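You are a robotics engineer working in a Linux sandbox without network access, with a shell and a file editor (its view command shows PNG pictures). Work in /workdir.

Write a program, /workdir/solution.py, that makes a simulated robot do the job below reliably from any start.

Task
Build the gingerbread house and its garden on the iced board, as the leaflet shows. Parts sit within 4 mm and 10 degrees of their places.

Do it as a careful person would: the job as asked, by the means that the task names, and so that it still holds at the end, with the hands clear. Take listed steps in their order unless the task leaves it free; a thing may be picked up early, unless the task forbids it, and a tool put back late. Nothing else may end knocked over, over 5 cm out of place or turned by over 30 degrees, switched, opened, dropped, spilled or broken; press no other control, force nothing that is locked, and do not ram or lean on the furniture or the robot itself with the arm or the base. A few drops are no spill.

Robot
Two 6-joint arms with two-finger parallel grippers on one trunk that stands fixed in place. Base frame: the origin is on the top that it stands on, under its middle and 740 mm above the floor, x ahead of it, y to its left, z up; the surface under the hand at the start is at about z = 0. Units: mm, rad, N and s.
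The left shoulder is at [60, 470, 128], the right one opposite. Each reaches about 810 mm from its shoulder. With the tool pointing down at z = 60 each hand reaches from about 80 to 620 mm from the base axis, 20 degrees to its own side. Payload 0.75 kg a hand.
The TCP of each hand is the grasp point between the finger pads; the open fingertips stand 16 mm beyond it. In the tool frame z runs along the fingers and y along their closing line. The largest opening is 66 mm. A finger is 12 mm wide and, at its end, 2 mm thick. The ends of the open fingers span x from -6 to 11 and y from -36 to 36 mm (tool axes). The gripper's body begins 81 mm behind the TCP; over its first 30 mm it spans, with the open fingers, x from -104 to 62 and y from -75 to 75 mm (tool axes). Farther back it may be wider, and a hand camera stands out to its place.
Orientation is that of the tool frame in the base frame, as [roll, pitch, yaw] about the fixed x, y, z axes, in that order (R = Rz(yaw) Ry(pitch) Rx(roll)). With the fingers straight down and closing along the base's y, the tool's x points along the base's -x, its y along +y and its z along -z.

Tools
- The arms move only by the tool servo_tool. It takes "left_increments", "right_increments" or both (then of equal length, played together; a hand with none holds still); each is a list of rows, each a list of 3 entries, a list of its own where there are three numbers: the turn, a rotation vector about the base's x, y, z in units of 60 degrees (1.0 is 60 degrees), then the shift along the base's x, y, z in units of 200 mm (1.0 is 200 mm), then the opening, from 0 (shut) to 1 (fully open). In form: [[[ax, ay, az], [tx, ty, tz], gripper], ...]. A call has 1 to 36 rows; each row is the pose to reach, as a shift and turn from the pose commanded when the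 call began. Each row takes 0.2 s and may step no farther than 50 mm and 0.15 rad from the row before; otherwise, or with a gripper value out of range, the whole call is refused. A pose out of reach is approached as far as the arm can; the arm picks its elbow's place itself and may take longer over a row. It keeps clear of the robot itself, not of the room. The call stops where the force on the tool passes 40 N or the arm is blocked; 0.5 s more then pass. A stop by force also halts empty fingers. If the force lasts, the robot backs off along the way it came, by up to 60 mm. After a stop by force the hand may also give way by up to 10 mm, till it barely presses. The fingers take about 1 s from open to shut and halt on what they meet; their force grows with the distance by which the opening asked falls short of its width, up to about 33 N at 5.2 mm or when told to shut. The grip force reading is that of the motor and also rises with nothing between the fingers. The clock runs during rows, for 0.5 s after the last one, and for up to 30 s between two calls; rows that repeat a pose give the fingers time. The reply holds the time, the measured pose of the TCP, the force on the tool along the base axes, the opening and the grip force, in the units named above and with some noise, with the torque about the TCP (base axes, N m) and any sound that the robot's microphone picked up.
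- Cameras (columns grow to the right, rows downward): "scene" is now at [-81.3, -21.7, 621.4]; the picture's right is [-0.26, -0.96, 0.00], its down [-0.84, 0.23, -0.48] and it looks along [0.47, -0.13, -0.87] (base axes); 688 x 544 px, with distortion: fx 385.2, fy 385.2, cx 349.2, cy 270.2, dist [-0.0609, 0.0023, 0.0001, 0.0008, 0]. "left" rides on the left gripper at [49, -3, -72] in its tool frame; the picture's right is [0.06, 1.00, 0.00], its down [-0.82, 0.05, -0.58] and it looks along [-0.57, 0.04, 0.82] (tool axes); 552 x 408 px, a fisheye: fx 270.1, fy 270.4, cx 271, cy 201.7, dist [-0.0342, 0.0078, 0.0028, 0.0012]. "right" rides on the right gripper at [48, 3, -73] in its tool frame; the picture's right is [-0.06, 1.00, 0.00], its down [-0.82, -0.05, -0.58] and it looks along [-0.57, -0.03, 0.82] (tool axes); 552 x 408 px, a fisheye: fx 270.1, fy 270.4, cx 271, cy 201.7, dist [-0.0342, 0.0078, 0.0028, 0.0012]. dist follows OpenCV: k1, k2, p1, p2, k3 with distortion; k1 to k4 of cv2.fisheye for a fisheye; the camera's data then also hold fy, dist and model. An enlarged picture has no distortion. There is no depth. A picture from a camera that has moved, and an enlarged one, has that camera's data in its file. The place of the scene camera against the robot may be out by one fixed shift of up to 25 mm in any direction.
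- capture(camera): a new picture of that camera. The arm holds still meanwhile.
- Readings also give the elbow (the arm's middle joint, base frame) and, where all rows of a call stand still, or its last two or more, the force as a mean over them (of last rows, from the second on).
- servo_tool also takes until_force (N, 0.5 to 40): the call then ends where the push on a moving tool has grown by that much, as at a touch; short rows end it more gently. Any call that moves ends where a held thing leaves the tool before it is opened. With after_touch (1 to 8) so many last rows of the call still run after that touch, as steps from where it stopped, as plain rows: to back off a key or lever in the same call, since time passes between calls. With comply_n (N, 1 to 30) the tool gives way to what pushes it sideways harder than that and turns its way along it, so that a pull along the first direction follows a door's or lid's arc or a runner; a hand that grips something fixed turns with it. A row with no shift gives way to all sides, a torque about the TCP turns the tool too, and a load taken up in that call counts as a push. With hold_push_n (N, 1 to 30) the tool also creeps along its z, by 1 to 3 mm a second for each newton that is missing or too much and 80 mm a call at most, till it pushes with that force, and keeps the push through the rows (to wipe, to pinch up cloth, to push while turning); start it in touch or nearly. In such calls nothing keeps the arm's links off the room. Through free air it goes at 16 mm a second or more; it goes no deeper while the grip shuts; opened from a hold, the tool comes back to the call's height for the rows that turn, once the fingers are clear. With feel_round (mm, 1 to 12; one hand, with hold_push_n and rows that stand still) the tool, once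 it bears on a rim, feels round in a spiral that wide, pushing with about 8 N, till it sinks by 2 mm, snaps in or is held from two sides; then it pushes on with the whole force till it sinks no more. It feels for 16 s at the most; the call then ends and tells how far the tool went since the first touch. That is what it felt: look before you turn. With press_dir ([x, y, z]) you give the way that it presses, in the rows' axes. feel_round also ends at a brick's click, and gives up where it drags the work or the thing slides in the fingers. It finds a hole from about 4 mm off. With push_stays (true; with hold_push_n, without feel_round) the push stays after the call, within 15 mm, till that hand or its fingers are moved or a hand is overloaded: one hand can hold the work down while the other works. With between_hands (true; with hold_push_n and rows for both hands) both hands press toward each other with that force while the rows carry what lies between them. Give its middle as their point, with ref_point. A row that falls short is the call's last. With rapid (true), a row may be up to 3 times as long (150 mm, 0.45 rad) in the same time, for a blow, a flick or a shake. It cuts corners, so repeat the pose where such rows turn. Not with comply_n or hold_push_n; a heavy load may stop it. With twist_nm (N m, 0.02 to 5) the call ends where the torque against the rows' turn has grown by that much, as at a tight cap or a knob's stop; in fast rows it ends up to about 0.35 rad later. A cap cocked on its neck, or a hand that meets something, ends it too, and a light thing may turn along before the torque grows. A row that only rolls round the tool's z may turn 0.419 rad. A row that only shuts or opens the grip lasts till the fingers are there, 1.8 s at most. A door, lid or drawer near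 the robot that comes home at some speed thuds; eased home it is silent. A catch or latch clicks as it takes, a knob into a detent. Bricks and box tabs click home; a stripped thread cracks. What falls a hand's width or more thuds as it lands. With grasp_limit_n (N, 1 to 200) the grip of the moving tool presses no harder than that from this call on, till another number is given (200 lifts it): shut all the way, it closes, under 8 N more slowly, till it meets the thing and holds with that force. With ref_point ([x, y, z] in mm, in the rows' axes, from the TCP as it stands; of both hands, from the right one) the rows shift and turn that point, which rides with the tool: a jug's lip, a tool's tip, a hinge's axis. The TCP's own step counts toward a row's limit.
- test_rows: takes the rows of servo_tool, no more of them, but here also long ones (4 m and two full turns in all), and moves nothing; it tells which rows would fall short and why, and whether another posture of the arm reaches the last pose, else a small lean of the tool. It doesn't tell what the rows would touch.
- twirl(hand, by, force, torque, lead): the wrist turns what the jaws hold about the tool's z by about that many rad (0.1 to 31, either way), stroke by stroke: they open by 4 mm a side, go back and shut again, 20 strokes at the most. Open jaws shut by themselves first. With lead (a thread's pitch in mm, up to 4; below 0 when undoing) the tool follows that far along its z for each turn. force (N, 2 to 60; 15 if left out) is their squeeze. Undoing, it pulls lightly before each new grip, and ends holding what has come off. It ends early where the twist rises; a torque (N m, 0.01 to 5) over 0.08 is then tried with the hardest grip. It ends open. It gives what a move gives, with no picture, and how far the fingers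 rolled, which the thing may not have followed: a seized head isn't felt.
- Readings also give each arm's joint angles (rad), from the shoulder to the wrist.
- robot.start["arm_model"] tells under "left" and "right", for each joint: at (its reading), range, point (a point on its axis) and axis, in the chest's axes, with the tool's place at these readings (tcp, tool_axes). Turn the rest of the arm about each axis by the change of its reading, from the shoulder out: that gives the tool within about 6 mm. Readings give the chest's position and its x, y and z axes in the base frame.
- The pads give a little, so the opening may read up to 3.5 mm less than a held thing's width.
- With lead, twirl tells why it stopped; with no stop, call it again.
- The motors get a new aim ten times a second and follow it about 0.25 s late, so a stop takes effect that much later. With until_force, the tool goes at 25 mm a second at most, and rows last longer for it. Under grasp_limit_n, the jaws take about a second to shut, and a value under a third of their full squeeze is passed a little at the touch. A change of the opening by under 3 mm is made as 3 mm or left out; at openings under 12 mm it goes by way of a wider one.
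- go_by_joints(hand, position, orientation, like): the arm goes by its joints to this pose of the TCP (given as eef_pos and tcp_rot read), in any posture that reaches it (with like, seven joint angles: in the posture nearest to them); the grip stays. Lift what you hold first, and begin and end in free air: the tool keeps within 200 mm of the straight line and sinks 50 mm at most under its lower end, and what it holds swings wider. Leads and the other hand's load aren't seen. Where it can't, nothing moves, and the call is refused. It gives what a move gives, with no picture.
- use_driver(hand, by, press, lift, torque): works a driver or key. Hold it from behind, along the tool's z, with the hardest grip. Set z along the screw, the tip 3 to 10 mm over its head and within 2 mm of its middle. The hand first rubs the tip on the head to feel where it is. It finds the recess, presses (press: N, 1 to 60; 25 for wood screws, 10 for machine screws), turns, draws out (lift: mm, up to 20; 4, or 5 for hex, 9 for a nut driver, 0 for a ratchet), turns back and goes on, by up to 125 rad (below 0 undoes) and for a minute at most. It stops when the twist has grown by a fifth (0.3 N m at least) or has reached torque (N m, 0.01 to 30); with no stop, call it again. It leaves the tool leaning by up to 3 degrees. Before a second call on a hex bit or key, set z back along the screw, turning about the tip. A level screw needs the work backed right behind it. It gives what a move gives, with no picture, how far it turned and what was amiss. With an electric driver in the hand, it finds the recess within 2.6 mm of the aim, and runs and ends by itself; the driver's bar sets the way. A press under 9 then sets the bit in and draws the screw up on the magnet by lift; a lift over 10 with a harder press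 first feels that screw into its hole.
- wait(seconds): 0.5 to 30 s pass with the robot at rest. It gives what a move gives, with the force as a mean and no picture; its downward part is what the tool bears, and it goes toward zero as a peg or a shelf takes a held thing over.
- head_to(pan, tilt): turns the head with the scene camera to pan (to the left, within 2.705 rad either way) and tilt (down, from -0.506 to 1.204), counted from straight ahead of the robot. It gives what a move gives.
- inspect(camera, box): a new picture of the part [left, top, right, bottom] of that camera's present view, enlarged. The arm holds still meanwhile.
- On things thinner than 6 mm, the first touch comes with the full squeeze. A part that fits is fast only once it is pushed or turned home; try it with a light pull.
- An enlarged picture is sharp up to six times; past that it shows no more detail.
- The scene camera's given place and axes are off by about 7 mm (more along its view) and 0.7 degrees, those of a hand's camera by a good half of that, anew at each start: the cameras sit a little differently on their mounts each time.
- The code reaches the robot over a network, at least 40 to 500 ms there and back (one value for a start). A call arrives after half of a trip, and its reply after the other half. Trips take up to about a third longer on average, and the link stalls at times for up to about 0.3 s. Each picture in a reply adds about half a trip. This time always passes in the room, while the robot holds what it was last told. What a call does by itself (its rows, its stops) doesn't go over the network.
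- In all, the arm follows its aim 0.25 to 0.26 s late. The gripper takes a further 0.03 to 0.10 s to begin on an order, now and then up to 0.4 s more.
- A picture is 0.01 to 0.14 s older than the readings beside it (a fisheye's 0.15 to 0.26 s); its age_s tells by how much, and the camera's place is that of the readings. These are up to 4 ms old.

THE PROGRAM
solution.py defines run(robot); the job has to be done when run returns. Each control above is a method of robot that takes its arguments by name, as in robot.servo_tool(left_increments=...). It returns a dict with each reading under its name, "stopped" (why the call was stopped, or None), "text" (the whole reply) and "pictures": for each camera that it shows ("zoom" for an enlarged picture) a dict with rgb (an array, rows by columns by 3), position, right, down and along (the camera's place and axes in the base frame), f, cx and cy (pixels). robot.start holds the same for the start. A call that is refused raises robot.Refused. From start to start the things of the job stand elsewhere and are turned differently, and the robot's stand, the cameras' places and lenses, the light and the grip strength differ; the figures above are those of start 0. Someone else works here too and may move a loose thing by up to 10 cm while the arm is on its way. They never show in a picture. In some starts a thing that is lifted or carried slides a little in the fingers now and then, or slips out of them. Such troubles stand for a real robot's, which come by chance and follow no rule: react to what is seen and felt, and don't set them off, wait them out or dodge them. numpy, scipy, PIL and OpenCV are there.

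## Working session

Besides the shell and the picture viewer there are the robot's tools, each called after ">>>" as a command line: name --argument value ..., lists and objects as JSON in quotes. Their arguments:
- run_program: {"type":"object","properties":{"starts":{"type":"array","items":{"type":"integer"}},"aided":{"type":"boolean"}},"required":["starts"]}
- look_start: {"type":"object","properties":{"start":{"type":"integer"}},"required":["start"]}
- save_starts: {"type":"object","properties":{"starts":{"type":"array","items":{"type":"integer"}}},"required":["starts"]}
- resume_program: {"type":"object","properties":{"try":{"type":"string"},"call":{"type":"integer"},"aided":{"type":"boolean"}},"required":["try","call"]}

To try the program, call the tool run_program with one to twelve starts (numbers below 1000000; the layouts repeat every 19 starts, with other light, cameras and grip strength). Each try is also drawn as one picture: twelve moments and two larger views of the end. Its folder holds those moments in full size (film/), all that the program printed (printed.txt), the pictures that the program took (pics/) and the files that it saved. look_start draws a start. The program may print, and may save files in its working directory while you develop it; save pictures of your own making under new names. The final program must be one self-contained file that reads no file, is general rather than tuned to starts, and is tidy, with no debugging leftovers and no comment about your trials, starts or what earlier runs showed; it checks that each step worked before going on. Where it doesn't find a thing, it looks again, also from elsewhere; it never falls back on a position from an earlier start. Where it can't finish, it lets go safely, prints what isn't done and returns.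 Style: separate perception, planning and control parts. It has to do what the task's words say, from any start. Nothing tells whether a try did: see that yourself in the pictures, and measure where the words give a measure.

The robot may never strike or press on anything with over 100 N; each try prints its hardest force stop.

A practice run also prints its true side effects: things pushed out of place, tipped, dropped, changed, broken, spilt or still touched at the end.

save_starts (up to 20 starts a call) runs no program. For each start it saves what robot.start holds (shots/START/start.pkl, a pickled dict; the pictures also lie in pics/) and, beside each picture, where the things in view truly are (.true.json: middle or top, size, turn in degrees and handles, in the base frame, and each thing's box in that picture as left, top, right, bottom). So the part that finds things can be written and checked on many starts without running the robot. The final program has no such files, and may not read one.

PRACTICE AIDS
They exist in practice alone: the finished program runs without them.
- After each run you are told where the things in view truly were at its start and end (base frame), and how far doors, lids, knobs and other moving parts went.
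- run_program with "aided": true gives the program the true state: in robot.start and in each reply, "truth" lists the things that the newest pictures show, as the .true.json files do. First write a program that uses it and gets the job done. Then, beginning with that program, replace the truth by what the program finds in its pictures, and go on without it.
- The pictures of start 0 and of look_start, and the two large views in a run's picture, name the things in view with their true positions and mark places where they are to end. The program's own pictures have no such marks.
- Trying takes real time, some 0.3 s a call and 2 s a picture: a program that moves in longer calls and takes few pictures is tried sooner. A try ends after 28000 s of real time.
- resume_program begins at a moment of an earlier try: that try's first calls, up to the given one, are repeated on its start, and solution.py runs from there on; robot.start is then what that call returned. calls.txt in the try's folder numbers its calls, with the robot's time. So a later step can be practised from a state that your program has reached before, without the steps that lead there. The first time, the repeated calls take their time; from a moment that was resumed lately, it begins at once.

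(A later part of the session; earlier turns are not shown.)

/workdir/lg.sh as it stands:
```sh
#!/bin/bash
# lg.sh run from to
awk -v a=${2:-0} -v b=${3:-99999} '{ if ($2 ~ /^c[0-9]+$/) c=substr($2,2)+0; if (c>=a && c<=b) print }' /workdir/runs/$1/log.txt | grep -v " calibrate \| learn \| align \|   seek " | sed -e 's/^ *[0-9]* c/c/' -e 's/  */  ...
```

>>> run_program --starts '[38,39,40,41,42,43,44,45,46,47,48,49]' --aided true

```text
start 38: the program ran to its end; ended at 522 s after 315 calls; force stops 0; side effects: none; picture: runs/024_start38/film.png
truly, at the start (base frame, mm): iced cake board middle [342.0, -131.0, 11.0], turned 87.0 degrees; window gable middle [492.0, 106.0, 62.0], turned -94.0 degrees; door gable middle [450.0, 109.0, 62.0], turned -94.0 degrees; gingerbread wall middle [366.0, 115.0, 40.0], turned -94.0 degrees; gingerbread wall middle [408.0, 112.0, 40.0], turned -94.0 degrees; gingerbread roof middle [263.0, 96.0, 10.0], turned -104.0 degrees; gingerbread roof middle [193.0, 260.0, 10.0], turned -89.0 degrees; gingerbread chimney middle [97.0, 31.0, 20.0], turned 159.0 degrees; gingerbread tree middle [432.0, -332.0, 50.0], turned -95.0 degrees; gingerbread tree middle [474.0, -335.0, 50.0], turned -95.0 degrees; gingerbread man middle [390.0, -328.0, 44.0], turned -95.0 degrees; sugar snowman middle [138.0, -251.0, 24.0], turned -139.0 degrees; gingerbread fence middle [307.0, -321.0, 29.0], turned -95.0 degrees; gingerbread fence middle [349.0, -325.0, 29.0], turned -95.0 degrees; red gumdrop middle [212.0, -531.0, 9.0], turned -11.0 degrees; red gumdrop middle [179.0, -83.0, 9.0], turned -99.0 degrees
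truly, at the end (base frame, mm): iced cake board middle [342.0, -131.0, 11.0], turned 87.0 degrees; window gable middle [492.0, 106.0, 62.0], turned -94.0 degrees; door gable middle [450.0, 109.0, 62.0], turned -94.0 degrees; gingerbread wall middle [366.0, 115.0, 40.0], turned -94.0 degrees; gingerbread wall middle [408.0, 112.0, 40.0], turned -94.0 degrees; gingerbread roof middle [263.0, 96.0, 10.0], turned -104.0 degrees; gingerbread roof middle [193.0, 260.0, 10.0], turned -89.0 degrees; gingerbread chimney middle [97.0, 31.0, 20.0], turned 159.0 degrees; gingerbread tree middle [288.0, -231.0, 54.0], turned 87.0 degrees; gingerbread tree middle [492.0, -247.0, 3.0], turned -95.0 degrees; gingerbread man middle [380.0, -221.0, 48.0], turned -93.0 degrees; sugar snowman middle [387.0, -46.0, 38.0], turned 18.0 degrees; gingerbread fence middle [440.0, -48.0, 33.0], turned 87.0 degrees; gingerbread fence middle [431.0, -224.0, 33.0], turned -92.0 degrees; red gumdrop middle [212.0, -531.0, 9.0], turned -11.0 degrees; red gumdrop middle [367.0, -159.0, 23.0], turned 103.0 degrees
left tree: the right arm was stopped: dropped for a test
left tree: the tree has slid in the fingers
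right tree: the right arm was stopped: dropped for a test
right tree: the tree can't be brought there
right tree: the tree can't be brought there
right tree: the tree can't be brought there
GIVE UP right tree
The house and its garden are built.
real 969 s, robot calls 784 s, cpu 108 s

start 39: the program ran to its end; ended at 483 s after 227 calls; force stops 0; side effects: ginger snowman is still touched; picture: runs/024_start39/film.png
truly, at the start (base frame, mm): iced cake board middle [398.0, -47.0, 11.0], turned -90.0 degrees; window gable middle [483.0, 204.0, 62.0], turned -78.0 degrees; door gable middle [442.0, 195.0, 62.0], turned -78.0 degrees; gingerbread wall middle [360.0, 177.0, 40.0], turned -78.0 degrees; gingerbread wall middle [401.0, 186.0, 40.0], turned -78.0 degrees; gingerbread roof middle [191.0, -132.0, 10.0], turned 154.0 degrees; gingerbread roof middle [181.0, 314.0, 10.0], turned -61.0 degrees; gingerbread chimney middle [121.0, 200.0, 20.0], turned -14.0 degrees; gingerbread tree middle [433.0, -241.0, 50.0], turned -88.0 degrees; gingerbread tree middle [475.0, -240.0, 50.0], turned -88.0 degrees; gingerbread man middle [391.0, -243.0, 44.0], turned -88.0 degrees; sugar snowman middle [266.0, -324.0, 24.0], turned -36.0 degrees; gingerbread fence middle [307.0, -245.0, 29.0], turned -88.0 degrees; gingerbread fence middle [349.0, -244.0, 29.0], turned -88.0 degrees; red gumdrop middle [138.0, -349.0, 9.0], turned -56.0 degrees; red gumdrop middle [214.0, 50.0, 9.0], turned 180.0 degrees
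truly, at the end (base frame, mm): iced cake board middle [398.0, -47.0, 11.0], turned -90.0 degrees; window gable middle [483.0, 204.0, 62.0], turned -78.0 degrees; door gable middle [442.0, 195.0, 62.0], turned -78.0 degrees; gingerbread wall middle [360.0, 177.0, 40.0], turned -78.0 degrees; gingerbread wall middle [401.0, 186.0, 40.0], turned -78.0 degrees; gingerbread roof middle [191.0, -132.0, 10.0], turned 154.0 degrees; gingerbread roof middle [181.0, 314.0, 10.0], turned -61.0 degrees; gingerbread chimney middle [121.0, 200.0, 20.0], turned -14.0 degrees; gingerbread tree middle [449.0, -206.0, 23.0], turned 147.0 degrees; gingerbread tree middle [449.0, 53.0, 54.0], turned 90.0 degrees; gingerbread man middle [357.0, 42.0, 48.0], turned -90.0 degrees; sugar snowman middle [284.0, -477.0, 246.0], turned -22.0 degrees; gingerbread fence middle [308.0, -245.0, 29.0], turned -88.0 degrees; gingerbread fence middle [350.0, -244.0, 29.0], turned -88.0 degrees; red gumdrop middle [138.0, -349.0, 9.0], turned -56.0 degrees; red gumdrop middle [214.0, 50.0, 9.0], turned 180.0 degrees
left tree: the right arm was stopped: dropped for a test
man: the right arm was stopped: dropped for a test
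snowman: the right arm was stopped: dropped for a test
snowman: the snowman isn't seen in the fingers
snowman: the snowman isn't seen in the fingers
snowman: the snowman isn't seen in the fingers
GIVE UP snowman
snowman: the snowman isn't seen in the fingers
snowman: the snowman isn't seen in the fingers
snowman: the snowman isn't seen in the fingers
Not done: left red gumdrop, left fence, right tree, right fence
real 807 s, robot calls 670 s, cpu 73 s

start 40: the program ran to its end; ended at 594 s after 309 calls; force stops 0; side effects: none; picture: runs/024_start40/film.png
truly, at the start (base frame, mm): iced cake board middle [194.0, -145.0, 11.0], turned -93.0 degrees; window gable middle [463.0, 84.0, 62.0], turned -84.0 degrees; door gable middle [422.0, 79.0, 62.0], turned -84.0 degrees; gingerbread wall middle [338.0, 70.0, 40.0], turned -84.0 degrees; gingerbread wall middle [380.0, 75.0, 40.0], turned -84.0 degrees; gingerbread roof middle [413.0, 237.0, 10.0], turned -5.0 degrees; gingerbread roof middle [78.0, 129.0, 10.0], turned -86.0 degrees; gingerbread chimney middle [293.0, 258.0, 20.0], turned -70.0 degrees; gingerbread tree middle [459.0, -352.0, 50.0], turned -96.0 degrees; gingerbread tree middle [501.0, -356.0, 50.0], turned -96.0 degrees; gingerbread man middle [418.0, -347.0, 44.0], turned -96.0 degrees; sugar snowman middle [436.0, -206.0, 24.0], turned 97.0 degrees; gingerbread fence middle [334.0, -338.0, 29.0], turned -96.0 degrees; gingerbread fence middle [376.0, -343.0, 29.0], turned -96.0 degrees; red gumdrop middle [182.0, -319.0, 9.0], turned -10.0 degrees; red gumdrop middle [422.0, -58.0, 9.0], turned -92.0 degrees
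truly, at the end (base frame, mm): iced cake board middle [194.0, -145.0, 11.0], turned -93.0 degrees; window gable middle [463.0, 84.0, 62.0], turned -84.0 degrees; door gable middle [422.0, 79.0, 62.0], turned -84.0 degrees; gingerbread wall middle [338.0, 70.0, 40.0], turned -84.0 degrees; gingerbread wall middle [380.0, 75.0, 40.0], turned -84.0 degrees; gingerbread roof middle [413.0, 237.0, 10.0], turned -5.0 degrees; gingerbread roof middle [78.0, 129.0, 10.0], turned -86.0 degrees; gingerbread chimney middle [293.0, 258.0, 20.0], turned -70.0 degrees; gingerbread tree middle [249.0, -47.0, 54.0], turned 87.0 degrees; gingerbread tree middle [239.0, -249.0, 54.0], turned -95.0 degrees; gingerbread man middle [370.0, -289.0, 13.0], turned -65.0 degrees; sugar snowman middle [229.0, 29.0, 24.0], turned -138.0 degrees; gingerbread fence middle [333.0, -339.0, 29.0], turned -95.0 degrees; gingerbread fence middle [105.0, -52.0, 33.0], turned 87.0 degrees; red gumdrop middle [170.0, -117.0, 23.0], turned -49.0 degrees; red gumdrop middle [422.0, -58.0, 9.0], turned -92.0 degrees
board: the right arm was stopped: dropped for a test
board: the snowman isn't seen in the fingers
board: the snowman isn't seen in the fingers
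board: the snowman isn't seen in the fingers
board: the snowman isn't seen in the fingers
board: the snowman isn't seen in the fingers
snowman: the snowman isn't seen in the fingers
snowman: the snowman isn't seen in the fingers
snowman: the snowman isn't seen in the fingers
snowman: the snowman isn't seen in the fingers
GIVE UP snowman
snowman: the snowman isn't seen in the fingers
snowman: the snowman isn't seen in the fingers
man: the right arm was stopped: dropped for a test
man: the man can't be brought there
man: the man can't be brought there
man: the man can't be brought there
GIVE UP man
right tree: the right arm was stopped: dropped for a test
Not done: right tree, right fence
real 1068 s, robot calls 885 s, cpu 97 s

start 41: the program ran to its end; ended at 504 s after 277 calls; force stops 0; side effects: none; picture: runs/024_start41/film.png
truly, at the start (base frame, mm): iced cake board middle [391.0, -45.0, 11.0], turned -89.0 degrees; window gable middle [491.0, 224.0, 62.0], turned -97.0 degrees; door gable middle [449.0, 230.0, 62.0], turned -97.0 degrees; gingerbread wall middle [366.0, 240.0, 40.0], turned -97.0 degrees; gingerbread wall middle [407.0, 235.0, 40.0], turned -97.0 degrees; gingerbread roof middle [376.0, 380.0, 10.0], turned 107.0 degrees; gingerbread roof middle [199.0, 347.0, 10.0], turned 160.0 degrees; gingerbread chimney middle [591.0, 287.0, 20.0], turned -115.0 degrees; gingerbread tree middle [462.0, -269.0, 50.0], turned -89.0 degrees; gingerbread tree middle [504.0, -268.0, 50.0], turned -89.0 degrees; gingerbread man middle [420.0, -270.0, 44.0], turned -89.0 degrees; sugar snowman middle [219.0, -222.0, 24.0], turned -90.0 degrees; gingerbread fence middle [336.0, -271.0, 29.0], turned -89.0 degrees; gingerbread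 fence middle [378.0, -271.0, 29.0], turned -89.0 degrees; red gumdrop middle [153.0, -86.0, 9.0], turned 67.0 degrees; red gumdrop middle [200.0, -392.0, 9.0], turned 78.0 degrees
truly, at the end (base frame, mm): iced cake board middle [391.0, -45.0, 11.0], turned -89.0 degrees; window gable middle [491.0, 224.0, 62.0], turned -97.0 degrees; door gable middle [449.0, 230.0, 62.0], turned -97.0 degrees; gingerbread wall middle [366.0, 240.0, 40.0], turned -97.0 degrees; gingerbread wall middle [407.0, 235.0, 40.0], turned -97.0 degrees; gingerbread roof middle [376.0, 380.0, 10.0], turned 107.0 degrees; gingerbread roof middle [199.0, 347.0, 10.0], turned 160.0 degrees; gingerbread chimney middle [591.0, 287.0, 20.0], turned -115.0 degrees; gingerbread tree middle [444.0, -205.0, 8.0], turned 125.0 degrees; gingerbread tree middle [504.0, -266.0, 50.0], turned -88.0 degrees; gingerbread man middle [411.0, -117.0, 22.0], turned 168.0 degrees; sugar snowman middle [351.0, -133.0, 38.0], turned 29.0 degrees; gingerbread fence middle [297.0, 43.0, 33.0], turned -90.0 degrees; gingerbread fence middle [378.0, -271.0, 29.0], turned -89.0 degrees; red gumdrop middle [365.0, -18.0, 23.0], turned -156.0 degrees; red gumdrop middle [200.0, -392.0, 9.0], turned 78.0 degrees
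left tree: the right arm was stopped: dropped for a test
left tree: the right arm was stopped: dropped for a test
left tree: the tree isn't where it was
left tree: the tree isn't where it was
GIVE UP left tree
man: the right arm was stopped: dropped for a test
man: the man can't be brought there
man: the man can't be brought there
man: the man can't be brought there
GIVE UP man
left red gumdrop: the right arm was stopped: dropped for a test
right tree: the tree isn't where it was
right tree: the tree isn't where it was
right tree: the tree isn't where it was
Not done: right tree, right fence
real 848 s, robot calls 676 s, cpu 93 s

start 42: the program ran to its end; ended at 621 s after 354 calls; force stops 0; side effects: none; picture: runs/024_start42/film.png
truly, at the start (base frame, mm): iced cake board middle [358.0, -37.0, 11.0], turned -89.0 degrees; window gable middle [490.0, 249.0, 62.0], turned -76.0 degrees; door gable middle [449.0, 239.0, 62.0], turned -76.0 degrees; gingerbread wall middle [367.0, 218.0, 40.0], turned -76.0 degrees; gingerbread wall middle [408.0, 229.0, 40.0], turned -76.0 degrees; gingerbread roof middle [128.0, 112.0, 10.0], turned -178.0 degrees; gingerbread roof middle [136.0, 300.0, 10.0], turned 150.0 degrees; gingerbread chimney middle [295.0, 199.0, 20.0], turned -1.0 degrees; gingerbread tree middle [460.0, -235.0, 50.0], turned -90.0 degrees; gingerbread tree middle [502.0, -235.0, 50.0], turned -90.0 degrees; gingerbread man middle [418.0, -235.0, 44.0], turned -90.0 degrees; sugar snowman middle [152.0, -325.0, 24.0], turned 146.0 degrees; gingerbread fence middle [334.0, -235.0, 29.0], turned -90.0 degrees; gingerbread fence middle [376.0, -235.0, 29.0], turned -90.0 degrees; red gumdrop middle [389.0, -391.0,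 9.0], turned -17.0 degrees; red gumdrop middle [426.0, -330.0, 9.0], turned 17.0 degrees
truly, at the end (base frame, mm): iced cake board middle [358.0, -37.0, 11.0], turned -89.0 degrees; window gable middle [451.0, -36.0, 66.0], turned -89.0 degrees; door gable middle [364.0, -38.0, 66.0], turned -89.0 degrees; gingerbread wall middle [413.0, 139.0, 20.0], turned -110.0 degrees; gingerbread wall middle [407.0, 7.0, 44.0], turned 1.0 degrees; gingerbread roof middle [409.0, -77.0, 98.0], turned -88.0 degrees; gingerbread roof middle [408.0, 3.0, 98.0], turned 91.0 degrees; gingerbread chimney middle [408.0, -37.0, 135.0], turned -89.0 degrees; gingerbread tree middle [460.0, -235.0, 50.0], turned -90.0 degrees; gingerbread tree middle [502.0, -235.0, 50.0], turned -90.0 degrees; gingerbread man middle [418.0, -235.0, 44.0], turned -90.0 degrees; sugar snowman middle [152.0, -325.0, 24.0], turned 146.0 degrees; gingerbread fence middle [334.0, -235.0, 29.0], turned -90.0 degrees; gingerbread fence middle [376.0, -235.0, 29.0], turned -90.0 degrees; red gumdrop middle [389.0, -391.0, 9.0], turned -17.0 degrees; red gumdrop middle [426.0, -330.0, 9.0], turned 17.0 degrees
left wall: the left arm was stopped: dropped for a test
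right wall: the wall can't be brought there
right wall: the wall can't be brought there
right wall: the wall can't be brought there
right wall: the wall can't be brought there
GIVE UP right wall
left roof: the left arm was stopped: dropped for a test
left roof: the left arm was stopped: stopped in row 12 (left hand): the held thing left the tool; the commanded pose is now the measured one
chimney: the left arm was stopped: dropped for a test
The house and its garden are built.
real 1061 s, robot calls 871 s, cpu 110 s

start 43: the program ran to its end; ended at 644 s after 340 calls; force stops 0; side effects: none; picture: runs/024_start43/film.png
truly, at the start (base frame, mm): iced cake board middle [391.0, -83.0, 11.0], turned -87.0 degrees; window gable middle [488.0, 159.0, 62.0], turned -82.0 degrees; door gable middle [446.0, 153.0, 62.0], turned -82.0 degrees; gingerbread wall middle [363.0, 141.0, 40.0], turned -82.0 degrees; gingerbread wall middle [404.0, 147.0, 40.0], turned -82.0 degrees; gingerbread roof middle [150.0, 84.0, 10.0], turned -174.0 degrees; gingerbread roof middle [380.0, 318.0, 10.0], turned 14.0 degrees; gingerbread chimney middle [275.0, 141.0, 20.0], turned 140.0 degrees; gingerbread tree middle [432.0, -287.0, 50.0], turned -92.0 degrees; gingerbread tree middle [474.0, -288.0, 50.0], turned -92.0 degrees; gingerbread man middle [390.0, -285.0, 44.0], turned -92.0 degrees; sugar snowman middle [308.0, -381.0, 24.0], turned -6.0 degrees; gingerbread fence middle [306.0, -282.0, 29.0], turned -92.0 degrees; gingerbread fence middle [348.0, -283.0, 29.0], turned -92.0 degrees; red gumdrop middle [199.0, -24.0, 9.0], turned 21.0 degrees; red gumdrop middle [226.0, -74.0, 9.0], turned -62.0 degrees
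truly, at the end (base frame, mm): iced cake board middle [391.0, -83.0, 11.0], turned -87.0 degrees; window gable middle [484.0, -77.0, 66.0], turned -87.0 degrees; door gable middle [397.0, -82.0, 66.0], turned -87.0 degrees; gingerbread wall middle [319.0, 100.0, 3.0], turned -75.0 degrees; gingerbread wall middle [377.0, 146.0, 23.0], turned -84.0 degrees; gingerbread roof middle [442.0, -119.0, 98.0], turned -87.0 degrees; gingerbread roof middle [439.0, -40.0, 98.0], turned 93.0 degrees; gingerbread chimney middle [441.0, -80.0, 135.0], turned -87.0 degrees; gingerbread tree middle [432.0, -287.0, 50.0], turned -92.0 degrees; gingerbread tree middle [474.0, -288.0, 50.0], turned -92.0 degrees; gingerbread man middle [390.0, -285.0, 44.0], turned -92.0 degrees; sugar snowman middle [308.0, -381.0, 24.0], turned -6.0 degrees; gingerbread fence middle [306.0, -282.0, 29.0], turned -92.0 degrees; gingerbread fence middle [348.0, -283.0, 29.0], turned -92.0 degrees; red gumdrop middle [199.0, -24.0, 9.0], turned 21.0 degrees; red gumdrop middle [226.0, -74.0, 9.0], turned -62.0 degrees
left wall: the left arm was stopped: dropped for a test
left wall: the left arm was stopped: dropped for a test
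left wall: the wall can't be brought there
left wall: the wall can't be brought there
GIVE UP left wall
right wall: the wall can't be brought there
right wall: the wall can't be brought there
right wall: the wall can't be brought there
right wall: the wall can't be brought there
GIVE UP right wall
left roof: the left arm was stopped: dropped for a test
right roof: the roof didn't stay
The house and its garden are built.
real 1080 s, robot calls 879 s, cpu 121 s

start 44: the program ran to its end; ended at 739 s after 395 calls; force stops 0; side effects: ginger chimney is still touched; picture: runs/024_start44/film.png
truly, at the start (base frame, mm): iced cake board middle [376.0, -37.0, 11.0], turned -86.0 degrees; window gable middle [452.0, 223.0, 62.0], turned -101.0 degrees; door gable middle [411.0, 231.0, 62.0], turned -101.0 degrees; gingerbread wall middle [329.0, 246.0, 40.0], turned -101.0 degrees; gingerbread wall middle [370.0, 238.0, 40.0], turned -101.0 degrees; gingerbread roof middle [125.0, 68.0, 10.0], turned 96.0 degrees; gingerbread roof middle [222.0, 318.0, 10.0], turned -15.0 degrees; gingerbread chimney middle [478.0, 357.0, 20.0], turned 60.0 degrees; gingerbread tree middle [460.0, -235.0, 50.0], turned -90.0 degrees; gingerbread tree middle [502.0, -235.0, 50.0], turned -90.0 degrees; gingerbread man middle [418.0, -235.0, 44.0], turned -90.0 degrees; sugar snowman middle [154.0, -144.0, 24.0], turned -167.0 degrees; gingerbread fence middle [334.0, -235.0, 29.0], turned -90.0 degrees; gingerbread fence middle [376.0, -235.0, 29.0], turned -90.0 degrees; red gumdrop middle [134.0, -317.0, 9.0], turned -133.0 degrees; red gumdrop middle [213.0, -107.0, 9.0], turned -100.0 degrees
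truly, at the end (base frame, mm): iced cake board middle [376.0, -37.0, 11.0], turned -86.0 degrees; window gable middle [469.0, -31.0, 66.0], turned 93.0 degrees; door gable middle [383.0, -36.0, 66.0], turned 94.0 degrees; gingerbread wall middle [329.0, 245.0, 40.0], turned -101.0 degrees; gingerbread wall middle [423.0, 10.0, 44.0], turned -176.0 degrees; gingerbread roof middle [428.0, -73.0, 98.0], turned -86.0 degrees; gingerbread roof middle [423.0, 6.0, 98.0], turned -86.0 degrees; gingerbread chimney middle [283.0, -477.0, 249.0], turned 1.0 degrees; gingerbread tree middle [460.0, -235.0, 50.0], turned -90.0 degrees; gingerbread tree middle [502.0, -235.0, 50.0], turned -90.0 degrees; gingerbread man middle [418.0, -235.0, 44.0], turned -90.0 degrees; sugar snowman middle [154.0, -144.0, 24.0], turned -167.0 degrees; gingerbread fence middle [334.0, -235.0, 29.0], turned -90.0 degrees; gingerbread fence middle [376.0, -235.0, 29.0], turned -90.0 degrees; red gumdrop middle [134.0, -317.0, 9.0], turned -133.0 degrees; red gumdrop middle [213.0, -107.0, 9.0], turned -100.0 degrees
left wall: the left arm was stopped: dropped for a test
left wall: the left arm was stopped: dropped for a test
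right wall: the wall can't be brought there
right wall: the wall can't be brought there
right wall: the wall can't be brought there
right wall: the wall can't be brought there
GIVE UP right wall
left roof: the roof isn't where it was
chimney: the left arm was stopped: dropped for a test
chimney: the chimney didn't go home
Not done: chimney
real 1225 s, robot calls 980 s, cpu 161 s

start 45: the program ran to its end; ended at 474 s after 290 calls; force stops 0; side effects: none; picture: runs/024_start45/film.png
truly, at the start (base frame, mm): iced cake board middle [369.0, 20.0, 11.0], turned -93.0 degrees; window gable middle [414.0, 292.0, 62.0], turned -73.0 degrees; door gable middle [373.0, 280.0, 62.0], turned -73.0 degrees; gingerbread wall middle [293.0, 256.0, 40.0], turned -73.0 degrees; gingerbread wall middle [333.0, 268.0, 40.0], turned -73.0 degrees; gingerbread roof middle [130.0, 97.0, 10.0], turned -4.0 degrees; gingerbread roof middle [76.0, 247.0, 10.0], turned -31.0 degrees; gingerbread chimney middle [267.0, 457.0, 20.0], turned 19.0 degrees; gingerbread tree middle [406.0, -216.0, 50.0], turned -95.0 degrees; gingerbread tree middle [448.0, -220.0, 50.0], turned -95.0 degrees; gingerbread man middle [364.0, -213.0, 44.0], turned -95.0 degrees; sugar snowman middle [114.0, -42.0, 24.0], turned -115.0 degrees; gingerbread fence middle [281.0, -206.0, 29.0], turned -95.0 degrees; gingerbread fence middle [323.0, -209.0, 29.0], turned -95.0 degrees; red gumdrop middle [217.0, -131.0, 9.0], turned 85.0 degrees; red gumdrop middle [331.0, -338.0, 9.0], turned -45.0 degrees
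truly, at the end (base frame, mm): iced cake board middle [369.0, 20.0, 11.0], turned -93.0 degrees; window gable middle [462.0, 14.0, 66.0], turned -93.0 degrees; door gable middle [375.0, 20.0, 66.0], turned -93.0 degrees; gingerbread wall middle [422.0, 60.0, 44.0], turned 177.0 degrees; gingerbread wall middle [416.0, -27.0, 44.0], turned 176.0 degrees; gingerbread roof middle [293.0, 36.0, 32.0], turned -51.0 degrees; gingerbread roof middle [420.0, 57.0, 98.0], turned -94.0 degrees; gingerbread chimney middle [418.0, 174.0, 12.0], turned 86.0 degrees; gingerbread tree middle [406.0, -216.0, 50.0], turned -95.0 degrees; gingerbread tree middle [448.0, -220.0, 50.0], turned -95.0 degrees; gingerbread man middle [364.0, -213.0, 44.0], turned -95.0 degrees; sugar snowman middle [114.0, -42.0, 24.0], turned -115.0 degrees; gingerbread fence middle [281.0, -206.0, 29.0], turned -95.0 degrees; gingerbread fence middle [323.0, -209.0, 29.0], turned -95.0 degrees; red gumdrop middle [217.0, -131.0, 9.0], turned 85.0 degrees; red gumdrop middle [331.0, -338.0, 9.0], turned -45.0 degrees
window gable: the left arm was stopped: dropped for a test
left roof: the left arm was stopped: dropped for a test
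right roof: the roof can't be brought there
right roof: the roof can't be brought there
right roof: the roof can't be brought there
right roof: the roof can't be brought there
GIVE UP right roof
chimney: the left arm was stopped: dropped for a test
chimney: the chimney can't be brought there
chimney: the chimney can't be brought there
chimney: the chimney can't be brought there
GIVE UP chimney
The house and its garden are built.
real 849 s, robot calls 686 s, cpu 86 s

start 46: the program ran to its end; ended at 885 s after 487 calls; force stops 0; side effects: none; picture: runs/024_start46/film.png
truly, at the start (base frame, mm): iced cake board middle [368.0, -37.0, 11.0], turned -92.0 degrees; window gable middle [484.0, 223.0, 62.0], turned -82.0 degrees; door gable middle [442.0, 217.0, 62.0], turned -82.0 degrees; gingerbread wall middle [359.0, 206.0, 40.0], turned -82.0 degrees; gingerbread wall middle [401.0, 212.0, 40.0], turned -82.0 degrees; gingerbread roof middle [241.0, 166.0, 10.0], turned -79.0 degrees; gingerbread roof middle [199.0, 359.0, 10.0], turned 155.0 degrees; gingerbread chimney middle [391.0, 369.0, 20.0], turned 159.0 degrees; gingerbread tree middle [395.0, -242.0, 50.0], turned -90.0 degrees; gingerbread tree middle [437.0, -242.0, 50.0], turned -90.0 degrees; gingerbread man middle [353.0, -242.0, 44.0], turned -90.0 degrees; sugar snowman middle [399.0, -379.0, 24.0], turned 116.0 degrees; gingerbread fence middle [269.0, -242.0, 29.0], turned -90.0 degrees; gingerbread fence middle [311.0, -242.0, 29.0], turned -90.0 degrees; red gumdrop middle [207.0, 59.0, 9.0], turned -149.0 degrees; red gumdrop middle [178.0, -113.0, 9.0], turned 76.0 degrees
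truly, at the end (base frame, mm): iced cake board middle [368.0, -37.0, 11.0], turned -92.0 degrees; window gable middle [461.0, -39.0, 66.0], turned -92.0 degrees; door gable middle [374.0, -36.0, 66.0], turned -92.0 degrees; gingerbread wall middle [416.0, -82.0, 44.0], turned 178.0 degrees; gingerbread wall middle [420.0, 4.0, 44.0], turned -2.0 degrees; gingerbread roof middle [420.0, 2.0, 98.0], turned 88.0 degrees; gingerbread roof middle [417.0, -77.0, 98.0], turned 88.0 degrees; gingerbread chimney middle [420.0, -37.0, 135.0], turned -92.0 degrees; gingerbread tree middle [395.0, -242.0, 50.0], turned -90.0 degrees; gingerbread tree middle [437.0, -242.0, 50.0], turned -90.0 degrees; gingerbread man middle [353.0, -242.0, 44.0], turned -90.0 degrees; sugar snowman middle [399.0, -379.0, 24.0], turned 116.0 degrees; gingerbread fence middle [269.0, -242.0, 29.0], turned -90.0 degrees; gingerbread fence middle [311.0, -242.0, 29.0], turned -90.0 degrees; red gumdrop middle [207.0, 59.0, 9.0], turned -149.0 degrees; red gumdrop middle [178.0, -113.0, 9.0], turned 76.0 degrees
window gable: the left arm was stopped: dropped for a test
left wall: the left arm was stopped: dropped for a test
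left wall: the wall has slid in the fingers
right wall: the wall isn't where it was
right wall: no wall is to be seen
right wall: no wall is to be seen
left roof: the roof isn't where it was
The house and its garden are built.
real 1512 s, robot calls 1187 s, cpu 232 s

start 47: the program ran to its end; ended at 952 s after 625 calls; force stops 0; side effects: none; picture: runs/024_start47/film.png
truly, at the start (base frame, mm): iced cake board middle [209.0, -47.0, 11.0], turned -91.0 degrees; window gable middle [493.0, 217.0, 62.0], turned -97.0 degrees; door gable middle [451.0, 222.0, 62.0], turned -97.0 degrees; gingerbread wall middle [368.0, 232.0, 40.0], turned -97.0 degrees; gingerbread wall middle [409.0, 227.0, 40.0], turned -97.0 degrees; gingerbread roof middle [240.0, 159.0, 10.0], turned -101.0 degrees; gingerbread roof middle [255.0, 323.0, 10.0], turned -114.0 degrees; gingerbread chimney middle [449.0, 370.0, 20.0], turned -7.0 degrees; gingerbread tree middle [460.0, -235.0, 50.0], turned -90.0 degrees; gingerbread tree middle [502.0, -235.0, 50.0], turned -90.0 degrees; gingerbread man middle [418.0, -235.0, 44.0], turned -90.0 degrees; sugar snowman middle [432.0, -24.0, 24.0], turned 88.0 degrees; gingerbread fence middle [334.0, -235.0, 29.0], turned -90.0 degrees; gingerbread fence middle [376.0, -235.0, 29.0], turned -90.0 degrees; red gumdrop middle [354.0, 26.0, 9.0], turned -7.0 degrees; red gumdrop middle [287.0, -302.0, 9.0], turned -14.0 degrees
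truly, at the end (base frame, mm): iced cake board middle [221.0, -53.0, 11.0], turned -90.0 degrees; window gable middle [316.0, -52.0, 66.0], turned 90.0 degrees; door gable middle [228.0, -52.0, 66.0], turned 90.0 degrees; gingerbread wall middle [274.0, -10.0, 44.0], turned 180.0 degrees; gingerbread wall middle [409.0, 181.0, 23.0], turned -84.0 degrees; gingerbread roof middle [274.0, -12.0, 98.0], turned 90.0 degrees; gingerbread roof middle [274.0, -91.0, 98.0], turned 90.0 degrees; gingerbread chimney middle [273.0, -52.0, 135.0], turned -90.0 degrees; gingerbread tree middle [460.0, -235.0, 50.0], turned -90.0 degrees; gingerbread tree middle [502.0, -235.0, 50.0], turned -90.0 degrees; gingerbread man middle [418.0, -235.0, 44.0], turned -90.0 degrees; sugar snowman middle [166.0, -211.0, 12.0], turned 147.0 degrees; gingerbread fence middle [334.0, -235.0, 29.0], turned -90.0 degrees; gingerbread fence middle [376.0, -235.0, 29.0], turned -90.0 degrees; red gumdrop middle [324.0, 126.0, 9.0], turned 2.0 degrees; red gumdrop middle [287.0, -302.0, 9.0], turned -14.0 degrees
board: the right arm was stopped: dropped for a test
board: the left arm was stopped: dropped for a test
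board: the right arm was stopped: dropped for a test
window gable: the window gable didn't go home
window gable: the window gable didn't go home
right wall: the left arm was stopped: dropped for a test
right wall: the wall can't be brought there
right wall: the wall can't be brought there
right wall: the wall can't be brought there
GIVE UP right wall
left roof: the left arm was stopped: dropped for a test
The house and its garden are built.
real 1689 s, robot calls 1437 s, cpu 172 s

start 48: the program ran to its end; ended at 666 s after 327 calls; force stops 0; side effects: ginger fence1 is still touched; picture: runs/024_start48/film.png
truly, at the start (base frame, mm): iced cake board middle [405.0, -33.0, 11.0], turned -89.0 degrees; window gable middle [444.0, 201.0, 62.0], turned -88.0 degrees; door gable middle [402.0, 200.0, 62.0], turned -88.0 degrees; gingerbread wall middle [318.0, 198.0, 40.0], turned -88.0 degrees; gingerbread wall middle [360.0, 199.0, 40.0], turned -88.0 degrees; gingerbread roof middle [175.0, -23.0, 10.0], turned -157.0 degrees; gingerbread roof middle [115.0, 238.0, 10.0], turned -139.0 degrees; gingerbread chimney middle [240.0, 185.0, 20.0], turned -139.0 degrees; gingerbread tree middle [429.0, -246.0, 50.0], turned -89.0 degrees; gingerbread tree middle [471.0, -245.0, 50.0], turned -89.0 degrees; gingerbread man middle [387.0, -246.0, 44.0], turned -89.0 degrees; sugar snowman middle [205.0, -391.0, 24.0], turned 111.0 degrees; gingerbread fence middle [303.0, -247.0, 29.0], turned -89.0 degrees; gingerbread fence middle [345.0, -247.0, 29.0], turned -89.0 degrees; red gumdrop middle [354.0, -376.0, 9.0], turned 85.0 degrees; red gumdrop middle [259.0, -195.0, 9.0], turned -81.0 degrees
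truly, at the end (base frame, mm): iced cake board middle [405.0, -33.0, 11.0], turned -89.0 degrees; window gable middle [444.0, 201.0, 62.0], turned -88.0 degrees; door gable middle [402.0, 200.0, 62.0], turned -88.0 degrees; gingerbread wall middle [318.0, 198.0, 40.0], turned -88.0 degrees; gingerbread wall middle [360.0, 199.0, 40.0], turned -88.0 degrees; gingerbread roof middle [175.0, -23.0, 10.0], turned -157.0 degrees; gingerbread roof middle [115.0, 238.0, 10.0], turned -139.0 degrees; gingerbread chimney middle [240.0, 185.0, 20.0], turned -139.0 degrees; gingerbread tree middle [453.0, 69.0, 54.0], turned 91.0 degrees; gingerbread tree middle [479.0, -202.0, 19.0], turned -179.0 degrees; gingerbread man middle [362.0, 56.0, 48.0], turned 90.0 degrees; sugar snowman middle [365.0, -122.0, 38.0], turned -96.0 degrees; gingerbread fence middle [310.0, 53.0, 33.0], turned 91.0 degrees; gingerbread fence middle [289.0, -478.0, 239.0], turned -2.0 degrees; red gumdrop middle [367.0, -277.0, 24.0], turned 170.0 degrees; red gumdrop middle [378.0, -7.0, 23.0], turned 19.0 degrees
left red gumdrop: the right arm was stopped: dropped for a test
right tree: the right arm was stopped: dropped for a test
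right tree: the tree can't be brought there
right tree: the tree can't be brought there
right tree: the tree can't be brought there
GIVE UP right tree
right fence: the right arm was stopped: dropped for a test
right fence: the fence isn't seen in the fingers
right fence: the fence isn't seen in the fingers
right fence: the fence isn't seen in the fingers
GIVE UP right fence
fence: the fence isn't seen in the fingers
Not done: right fence
real 1090 s, robot calls 918 s, cpu 95 s

start 49: the program ran to its end; ended at 524 s after 337 calls; force stops 0; side effects: none; picture: runs/024_start49/film.png
truly, at the start (base frame, mm): iced cake board middle [383.0, 62.0, 11.0], turned -91.0 degrees; window gable middle [395.0, 284.0, 62.0], turned -111.0 degrees; door gable middle [356.0, 299.0, 62.0], turned -111.0 degrees; gingerbread wall middle [277.0, 329.0, 40.0], turned -111.0 degrees; gingerbread wall middle [316.0, 314.0, 40.0], turned -111.0 degrees; gingerbread roof middle [152.0, 191.0, 10.0], turned 90.0 degrees; gingerbread roof middle [456.0, 466.0, 10.0], turned -89.0 degrees; gingerbread chimney middle [492.0, 298.0, 20.0], turned 82.0 degrees; gingerbread tree middle [443.0, -131.0, 50.0], turned -92.0 degrees; gingerbread tree middle [485.0, -132.0, 50.0], turned -92.0 degrees; gingerbread man middle [401.0, -129.0, 44.0], turned -92.0 degrees; sugar snowman middle [324.0, -220.0, 24.0], turned 75.0 degrees; gingerbread fence middle [317.0, -127.0, 29.0], turned -92.0 degrees; gingerbread fence middle [359.0, -128.0, 29.0], turned -92.0 degrees; red gumdrop middle [487.0, -288.0, 9.0], turned 123.0 degrees; red gumdrop middle [232.0, -91.0, 9.0], turned 124.0 degrees
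truly, at the end (base frame, mm): iced cake board middle [383.0, 62.0, 11.0], turned -91.0 degrees; window gable middle [395.0, 284.0, 62.0], turned -111.0 degrees; door gable middle [356.0, 299.0, 62.0], turned -111.0 degrees; gingerbread wall middle [277.0, 329.0, 40.0], turned -111.0 degrees; gingerbread wall middle [316.0, 314.0, 40.0], turned -111.0 degrees; gingerbread roof middle [152.0, 191.0, 10.0], turned 90.0 degrees; gingerbread roof middle [456.0, 466.0, 10.0], turned -89.0 degrees; gingerbread chimney middle [492.0, 298.0, 20.0], turned 82.0 degrees; gingerbread tree middle [432.0, -40.0, 54.0], turned 89.0 degrees; gingerbread tree middle [436.0, 162.0, 54.0], turned -91.0 degrees; gingerbread man middle [343.0, 150.0, 48.0], turned -91.0 degrees; sugar snowman middle [340.0, -26.0, 38.0], turned -17.0 degrees; gingerbread fence middle [291.0, 151.0, 33.0], turned 89.0 degrees; gingerbread fence middle [288.0, -25.0, 33.0], turned -91.0 degrees; red gumdrop middle [487.0, -288.0, 9.0], turned 123.0 degrees; red gumdrop middle [357.0, 89.0, 23.0], turned -144.0 degrees
snowman: the right arm was stopped: dropped for a test
left red gumdrop: the left arm was stopped: dropped for a test
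left red gumdrop: the red gumdrop didn't go home
The house and its garden are built.
real 895 s, robot calls 779 s, cpu 67 s
```

```bash
cd /workdir; for r in 39 40 48; do echo == $r; ./lg.sh 024_start$r 0 9999 190 | grep -B3 -A3 -m1 "isn't seen in" | cut -c1-190; done; echo; ./lg.sh 024_start47 0 9999 190 | grep "window gable\|slide\|placed\|confirm board" | cut -c1-170 | head -60
```

```text
== 39
 PRINT snowman: the right arm was stopped: dropped for a test
c191 step snowman
c195 locate snowman False [0.4 -0.4 -1.1 -0.9 -3.4 -0.2] corr [0.5 -0.1 1. 0.2 0.1 0.2] #60 17/49 | 15/42 58/59 74/82 ERR [4.3 -0.4 19.] tilt 45/42
 PRINT snowman: the snowman isn't seen in the fingers
c197 step snowman
c201 locate snowman False [0.5 -0.4 -0.8 -1.3 -3.9 -0.1] corr [0.4 0.1 1. 0.1 0.1 0.1] #61 14/49 | 13/39 55/57 74/80 ERR [4.9 0.3 19.1] tilt 45/42
 PRINT snowman: the snowman isn't seen in the fingers
== 40
 PRINT board: the right arm was stopped: dropped for a test
c99 step board
c103 locate snowman False [-4.5 -1.5 -7. -2.9 5.9 0.2] corr [0.7 -0. 1.2 0.1 0.1 0.2] #35 16/42 | 22/63 54/55 61/63 ERR [-2. -0.5 21.9] tilt 49/46
 PRINT board: the snowman isn't seen in the fingers
c105 step board
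c109 locate snowman False [-4.6 -1.4 -6.9 -2.8 7.5 0.1] corr [0.7 0. 1.2 0.1 0.1 0.2] #36 13/40 | 24/64 54/55 61/65 ERR [-2.8 -0.8 22.8] tilt 49/46
 PRINT board: the snowman isn't seen in the fingers
== 48
c303 confirm red gumdrop None [0. 0. 0. 0. 0. 0.] #101 0/8
c303 step right fence
c307 locate fence False [0.3 -0.3 -4.4 -0.5 0.2 -0.4] corr [0.4 -0.1 0.7 0.1 0. 0.1] #102 25/61 | 74/284 39/40 45/66 ERR [-0.8 -0.2 16.9] tilt 45/44
 PRINT right fence: the fence isn't seen in the fingers
c309 step right fence
c313 locate fence False [0.2 -0.2 -4.3 -0.6 0.2 -0.5] corr [0.1 0. 0.6 0.1 0. 0.1] #103 25/65 | 74/288 39/40 44/64 ERR [-0.7 -0.7 16.5] tilt 45/44
 PRINT right fence: the fence isn't seen in the fingers

c145 placed red gumdrop [0.6 0. 0.1 -0. 0. 0.6]
c201 placed yellow gumdrop [1.2 -0.9 0. -0. 0. 0.7]
c208 slide 0.43 right [0. 69. 32.3 2.2 2.2 -0.]
c218 confirm board True [0.9 -3.9 -0. 0.1 -0. 0.3] #76 742/745
c222 step window gable
c222 plan window gable left seat 0.27 [3.9 -0. 94.8 -3. -0. 0.8] 35
c223 confirm window gable True [-0.2 0.6 -0.1 0.4 0.1 0.] #81 348/352
c226 locate window gable True [1.7 -2. 0.2 -0.9 -0.2 0.3] corr [0.4 -0.2 1.5 0. -0.1 0.] #82 270/279 ERR [2. -0.1 -0.7] tilt 0/0
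c228 gripped window gable 6.20 6.80 [1.4 1.4 1.4 -0. 0. 0.1]
c234 locate window gable True [-1.7 -0. -1.5 -0.1 -0.3 0.] corr [-1. -0.3 0.5 -0. -0.2 0.] #84 124/133 | 455/464 41/44 0/0 ERR [-0.1 -0.6 -0.6] tilt 1/1
c238 locate window gable True [0.1 -0.5 -0.3 -0.3 -0.2 0.2] corr [-1.2 -0.2 0.5 -0. -0.2 0.1] #86 133/145 | 477/481 44/45 0/0 ERR [-1. -0.4 -0.8] tilt 0/1
c240 lowered window gable [-0.6 0.7 3.8 0.2 0.2 -0.]
 PRINT window gable: the window gable didn't go home
c247 step window gable
c251 locate window gable True [-0.7 -0.2 -0.2 -0.1 0.5 -0.] corr [-0.2 1.2 0.8 -0.1 0. 0.1] #91 115/124 | 518/529 65/67 35/37 ERR [-0.8 -2.7 -0.7] tilt 46/47
c251 plan window gable left seat 1.77 [6.7 -0.1 94.7 -3. 0. 0.8] 35
c255 locate window gable True [0.6 -0.1 0.3 -0.2 -0.4 0.] corr [-0.9 -0.4 0.5 -0. -0.2 0.1] #93 124/135 | 499/504 47/47 1/1 ERR [-0.6 -0.6 -0.1] tilt 0/1
c259 locate window gable True [-0. 0.1 0. 0. -0. -0.] corr [-1.1 -0.4 0.4 -0.1 -0.2 0.1] #95 113/117 | 479/485 43/44 0/0 ERR [-0.5 0. 0.2] tilt 0/1
c261 lowered window gable [-1.3 -0.2 2.7 -0.4 0. -0.1]
c262 lowered window gable [-2.3 -2. 6.1 -0.6 0.3 -0.]
 PRINT window gable: the window gable didn't go home
c269 step window gable
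c273 locate window gable True [-0.2 0.1 -0.1 0.2 0.2 -0.1] corr [-0.2 1.2 0.9 -0. 0. 0.1] #100 122/127 | 517/528 62/62 35/36 ERR [-0.7 -2.5 -0.6] tilt 46/47
c273 plan window gable left hand 3.19 [6.6 -0.1 94.6 -3. 0. 0.8] 35
c277 locate window gable True [-0. -0.1 -0.3 -0.1 0.1 0.] corr [-0.4 -0. 0.7 0.1 -0.1 0.2] #101 140/146 | 402/407 18/18 0/0 ERR [-0.3 -1.3 -1.2] tilt 0/1
c280 locate window gable True [-0.5 1.2 0.3 0.7 0.1 -0.1] corr [0. 0.7 0.2 -0.1 -0. 0.] #102 98/101 ERR [0.2 -1.3 -5.8] tilt 1/1
c282 gripped window gable 4.70 6.80 [-1.3 0.9 3.6 0.2 -0.2 0.1]
c291 step window gable
c295 locate window gable True [-1.3 0.3 7. 0.3 0.6 0.1] corr [-0.1 2.1 0.5 -0.4 -0.1 -0.2] #107 92/111 | 515/535 93/95 28/29 ERR [-0.3 -2.6 -0.2] tilt 46/46
c295 plan window gable right seat 0.99 [-26.7 0.1 65.2 2.9 0. 1.1] 35
c299 locate window gable True [0.2 -0.9 0.5 -0.8 -0. -0.1] corr [0.3 0.4 0.2 -0.2 -0.1 -0.2] #109 96/121 | 376/463 61/62 11/16 ERR [-0.7 -0.6 -0.5] tilt 1/0
c303 locate window gable True [0.1 -0.2 0. -0.1 -0.1 -0.1] corr [0.5 0.2 0.1 -0.1 -0.1 -0.2] #111 60/117 | 360/441 61/62 16/16 ERR [0. -0.9 0.2] tilt 0/1
c305 lowered window gable [-0.1 0.9 -2.3 0.2 0.1 0.]
c306 lowered window gable [0.7 0.5 0.2 0.1 -0.1 -0.]
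c311 locate window gable True [0.1 0.2 0.3 -0.7 0.1 -0.1] corr [0.3 0.3 0.4 -0. -0.2 -0.1] #113 107/128 | 405/471 47/50 31/34 ERR [0.1 -0.7 -0.5] tilt 1/0
c311 placed window gable [0.1 0.2 0.3 -0.7 0.1 -0.1]
c313 agreement window gable 0.85 inf
c314 confirm window gable True [-0.1 -0.3 -0. -0.2 0. 0.] #114 448/504
c341 placed wall [0.7 -0.2 0.1 0. 0. 0.1]
c344 agreement window gable 0.84 inf
c345 confirm window gable True [-0. -0.2 -0. 0. -0. -0.] #128 425/490
c417 placed door gable [0.1 0.6 0.1 -0.2 0. -0.]
c421 agreement window gable 0.85 inf
c422 confirm window gable True [-0.1 -0.1 -0. 0. 0. -0.] #167 413/484
c469 placed roof [-0.6 -0.8 0.4 -0. 0.2 0.]
c472 agreement window gable 0.87 inf
c473 confirm window gable True [0.1 0.1 -0.1 0. -0.1 0.1] #189 230/257
c502 placed roof [-1.2 2.2 0. 0. -0. 0.6]
c533 placed roof [0.4 -0.3 0.4 0. -0. -0.1]
c565 placed chimney [-0.1 3. 0.5 1.1 0.1 0.]
c573 slide 0.03 left [-112.8 131. 20.8 2.1 2.1 0.2]
c578 slide 0.15 right [112.6 135.3 21. 0.8 3. -0.3]
c611 confirm board True [3.3 4.3 0.3 -0.2 -0.2 0.5] #235 183/636 0/0 57/113 10/16
c617 confirm board True [0.2 -0.5 0.3 -0.2 -0.1 -0.] #240 236/630 0/0 57/104 10/16
```

```bash
cd /workdir && wc -l src/*.py && cat build.sh && ls runs | tail -30
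```

```text
   134 src/00_head.py
   224 src/10_shapes.py
   139 src/20_kinematics.py
   331 src/30_vision.py
   357 src/35_search.py
   381 src/40_planning.py
    38 src/55_eye.py
   169 src/60_control.py
   502 src/70_job.py
  2275 total
#!/bin/bash
# usage: build.sh final | build.sh "dict(...)" [extra.py]
cd /workdir
if [ "$1" = final ]; then cat src/[0-9]*.py | grep -v '^ *LOG(' > solution.py
else (cat src/[0-9]*.py dev/devlog.py $2; echo "DEV = ${1:-dict()}") > solution.py; fi
python -c "import solution"
019_start25
019_start27
019_start28
019_start29
019_start33
019_start37
020_start37
022_start38
023_start40
023_start47
023_start48
023_start49
023_start50
023_start51
023_start52
023_start53
023_start54
023_start55
024_start38
024_start39
024_start40
024_start41
024_start42
024_start43
024_start44
024_start45
024_start46
024_start47
024_start48
024_start49
```

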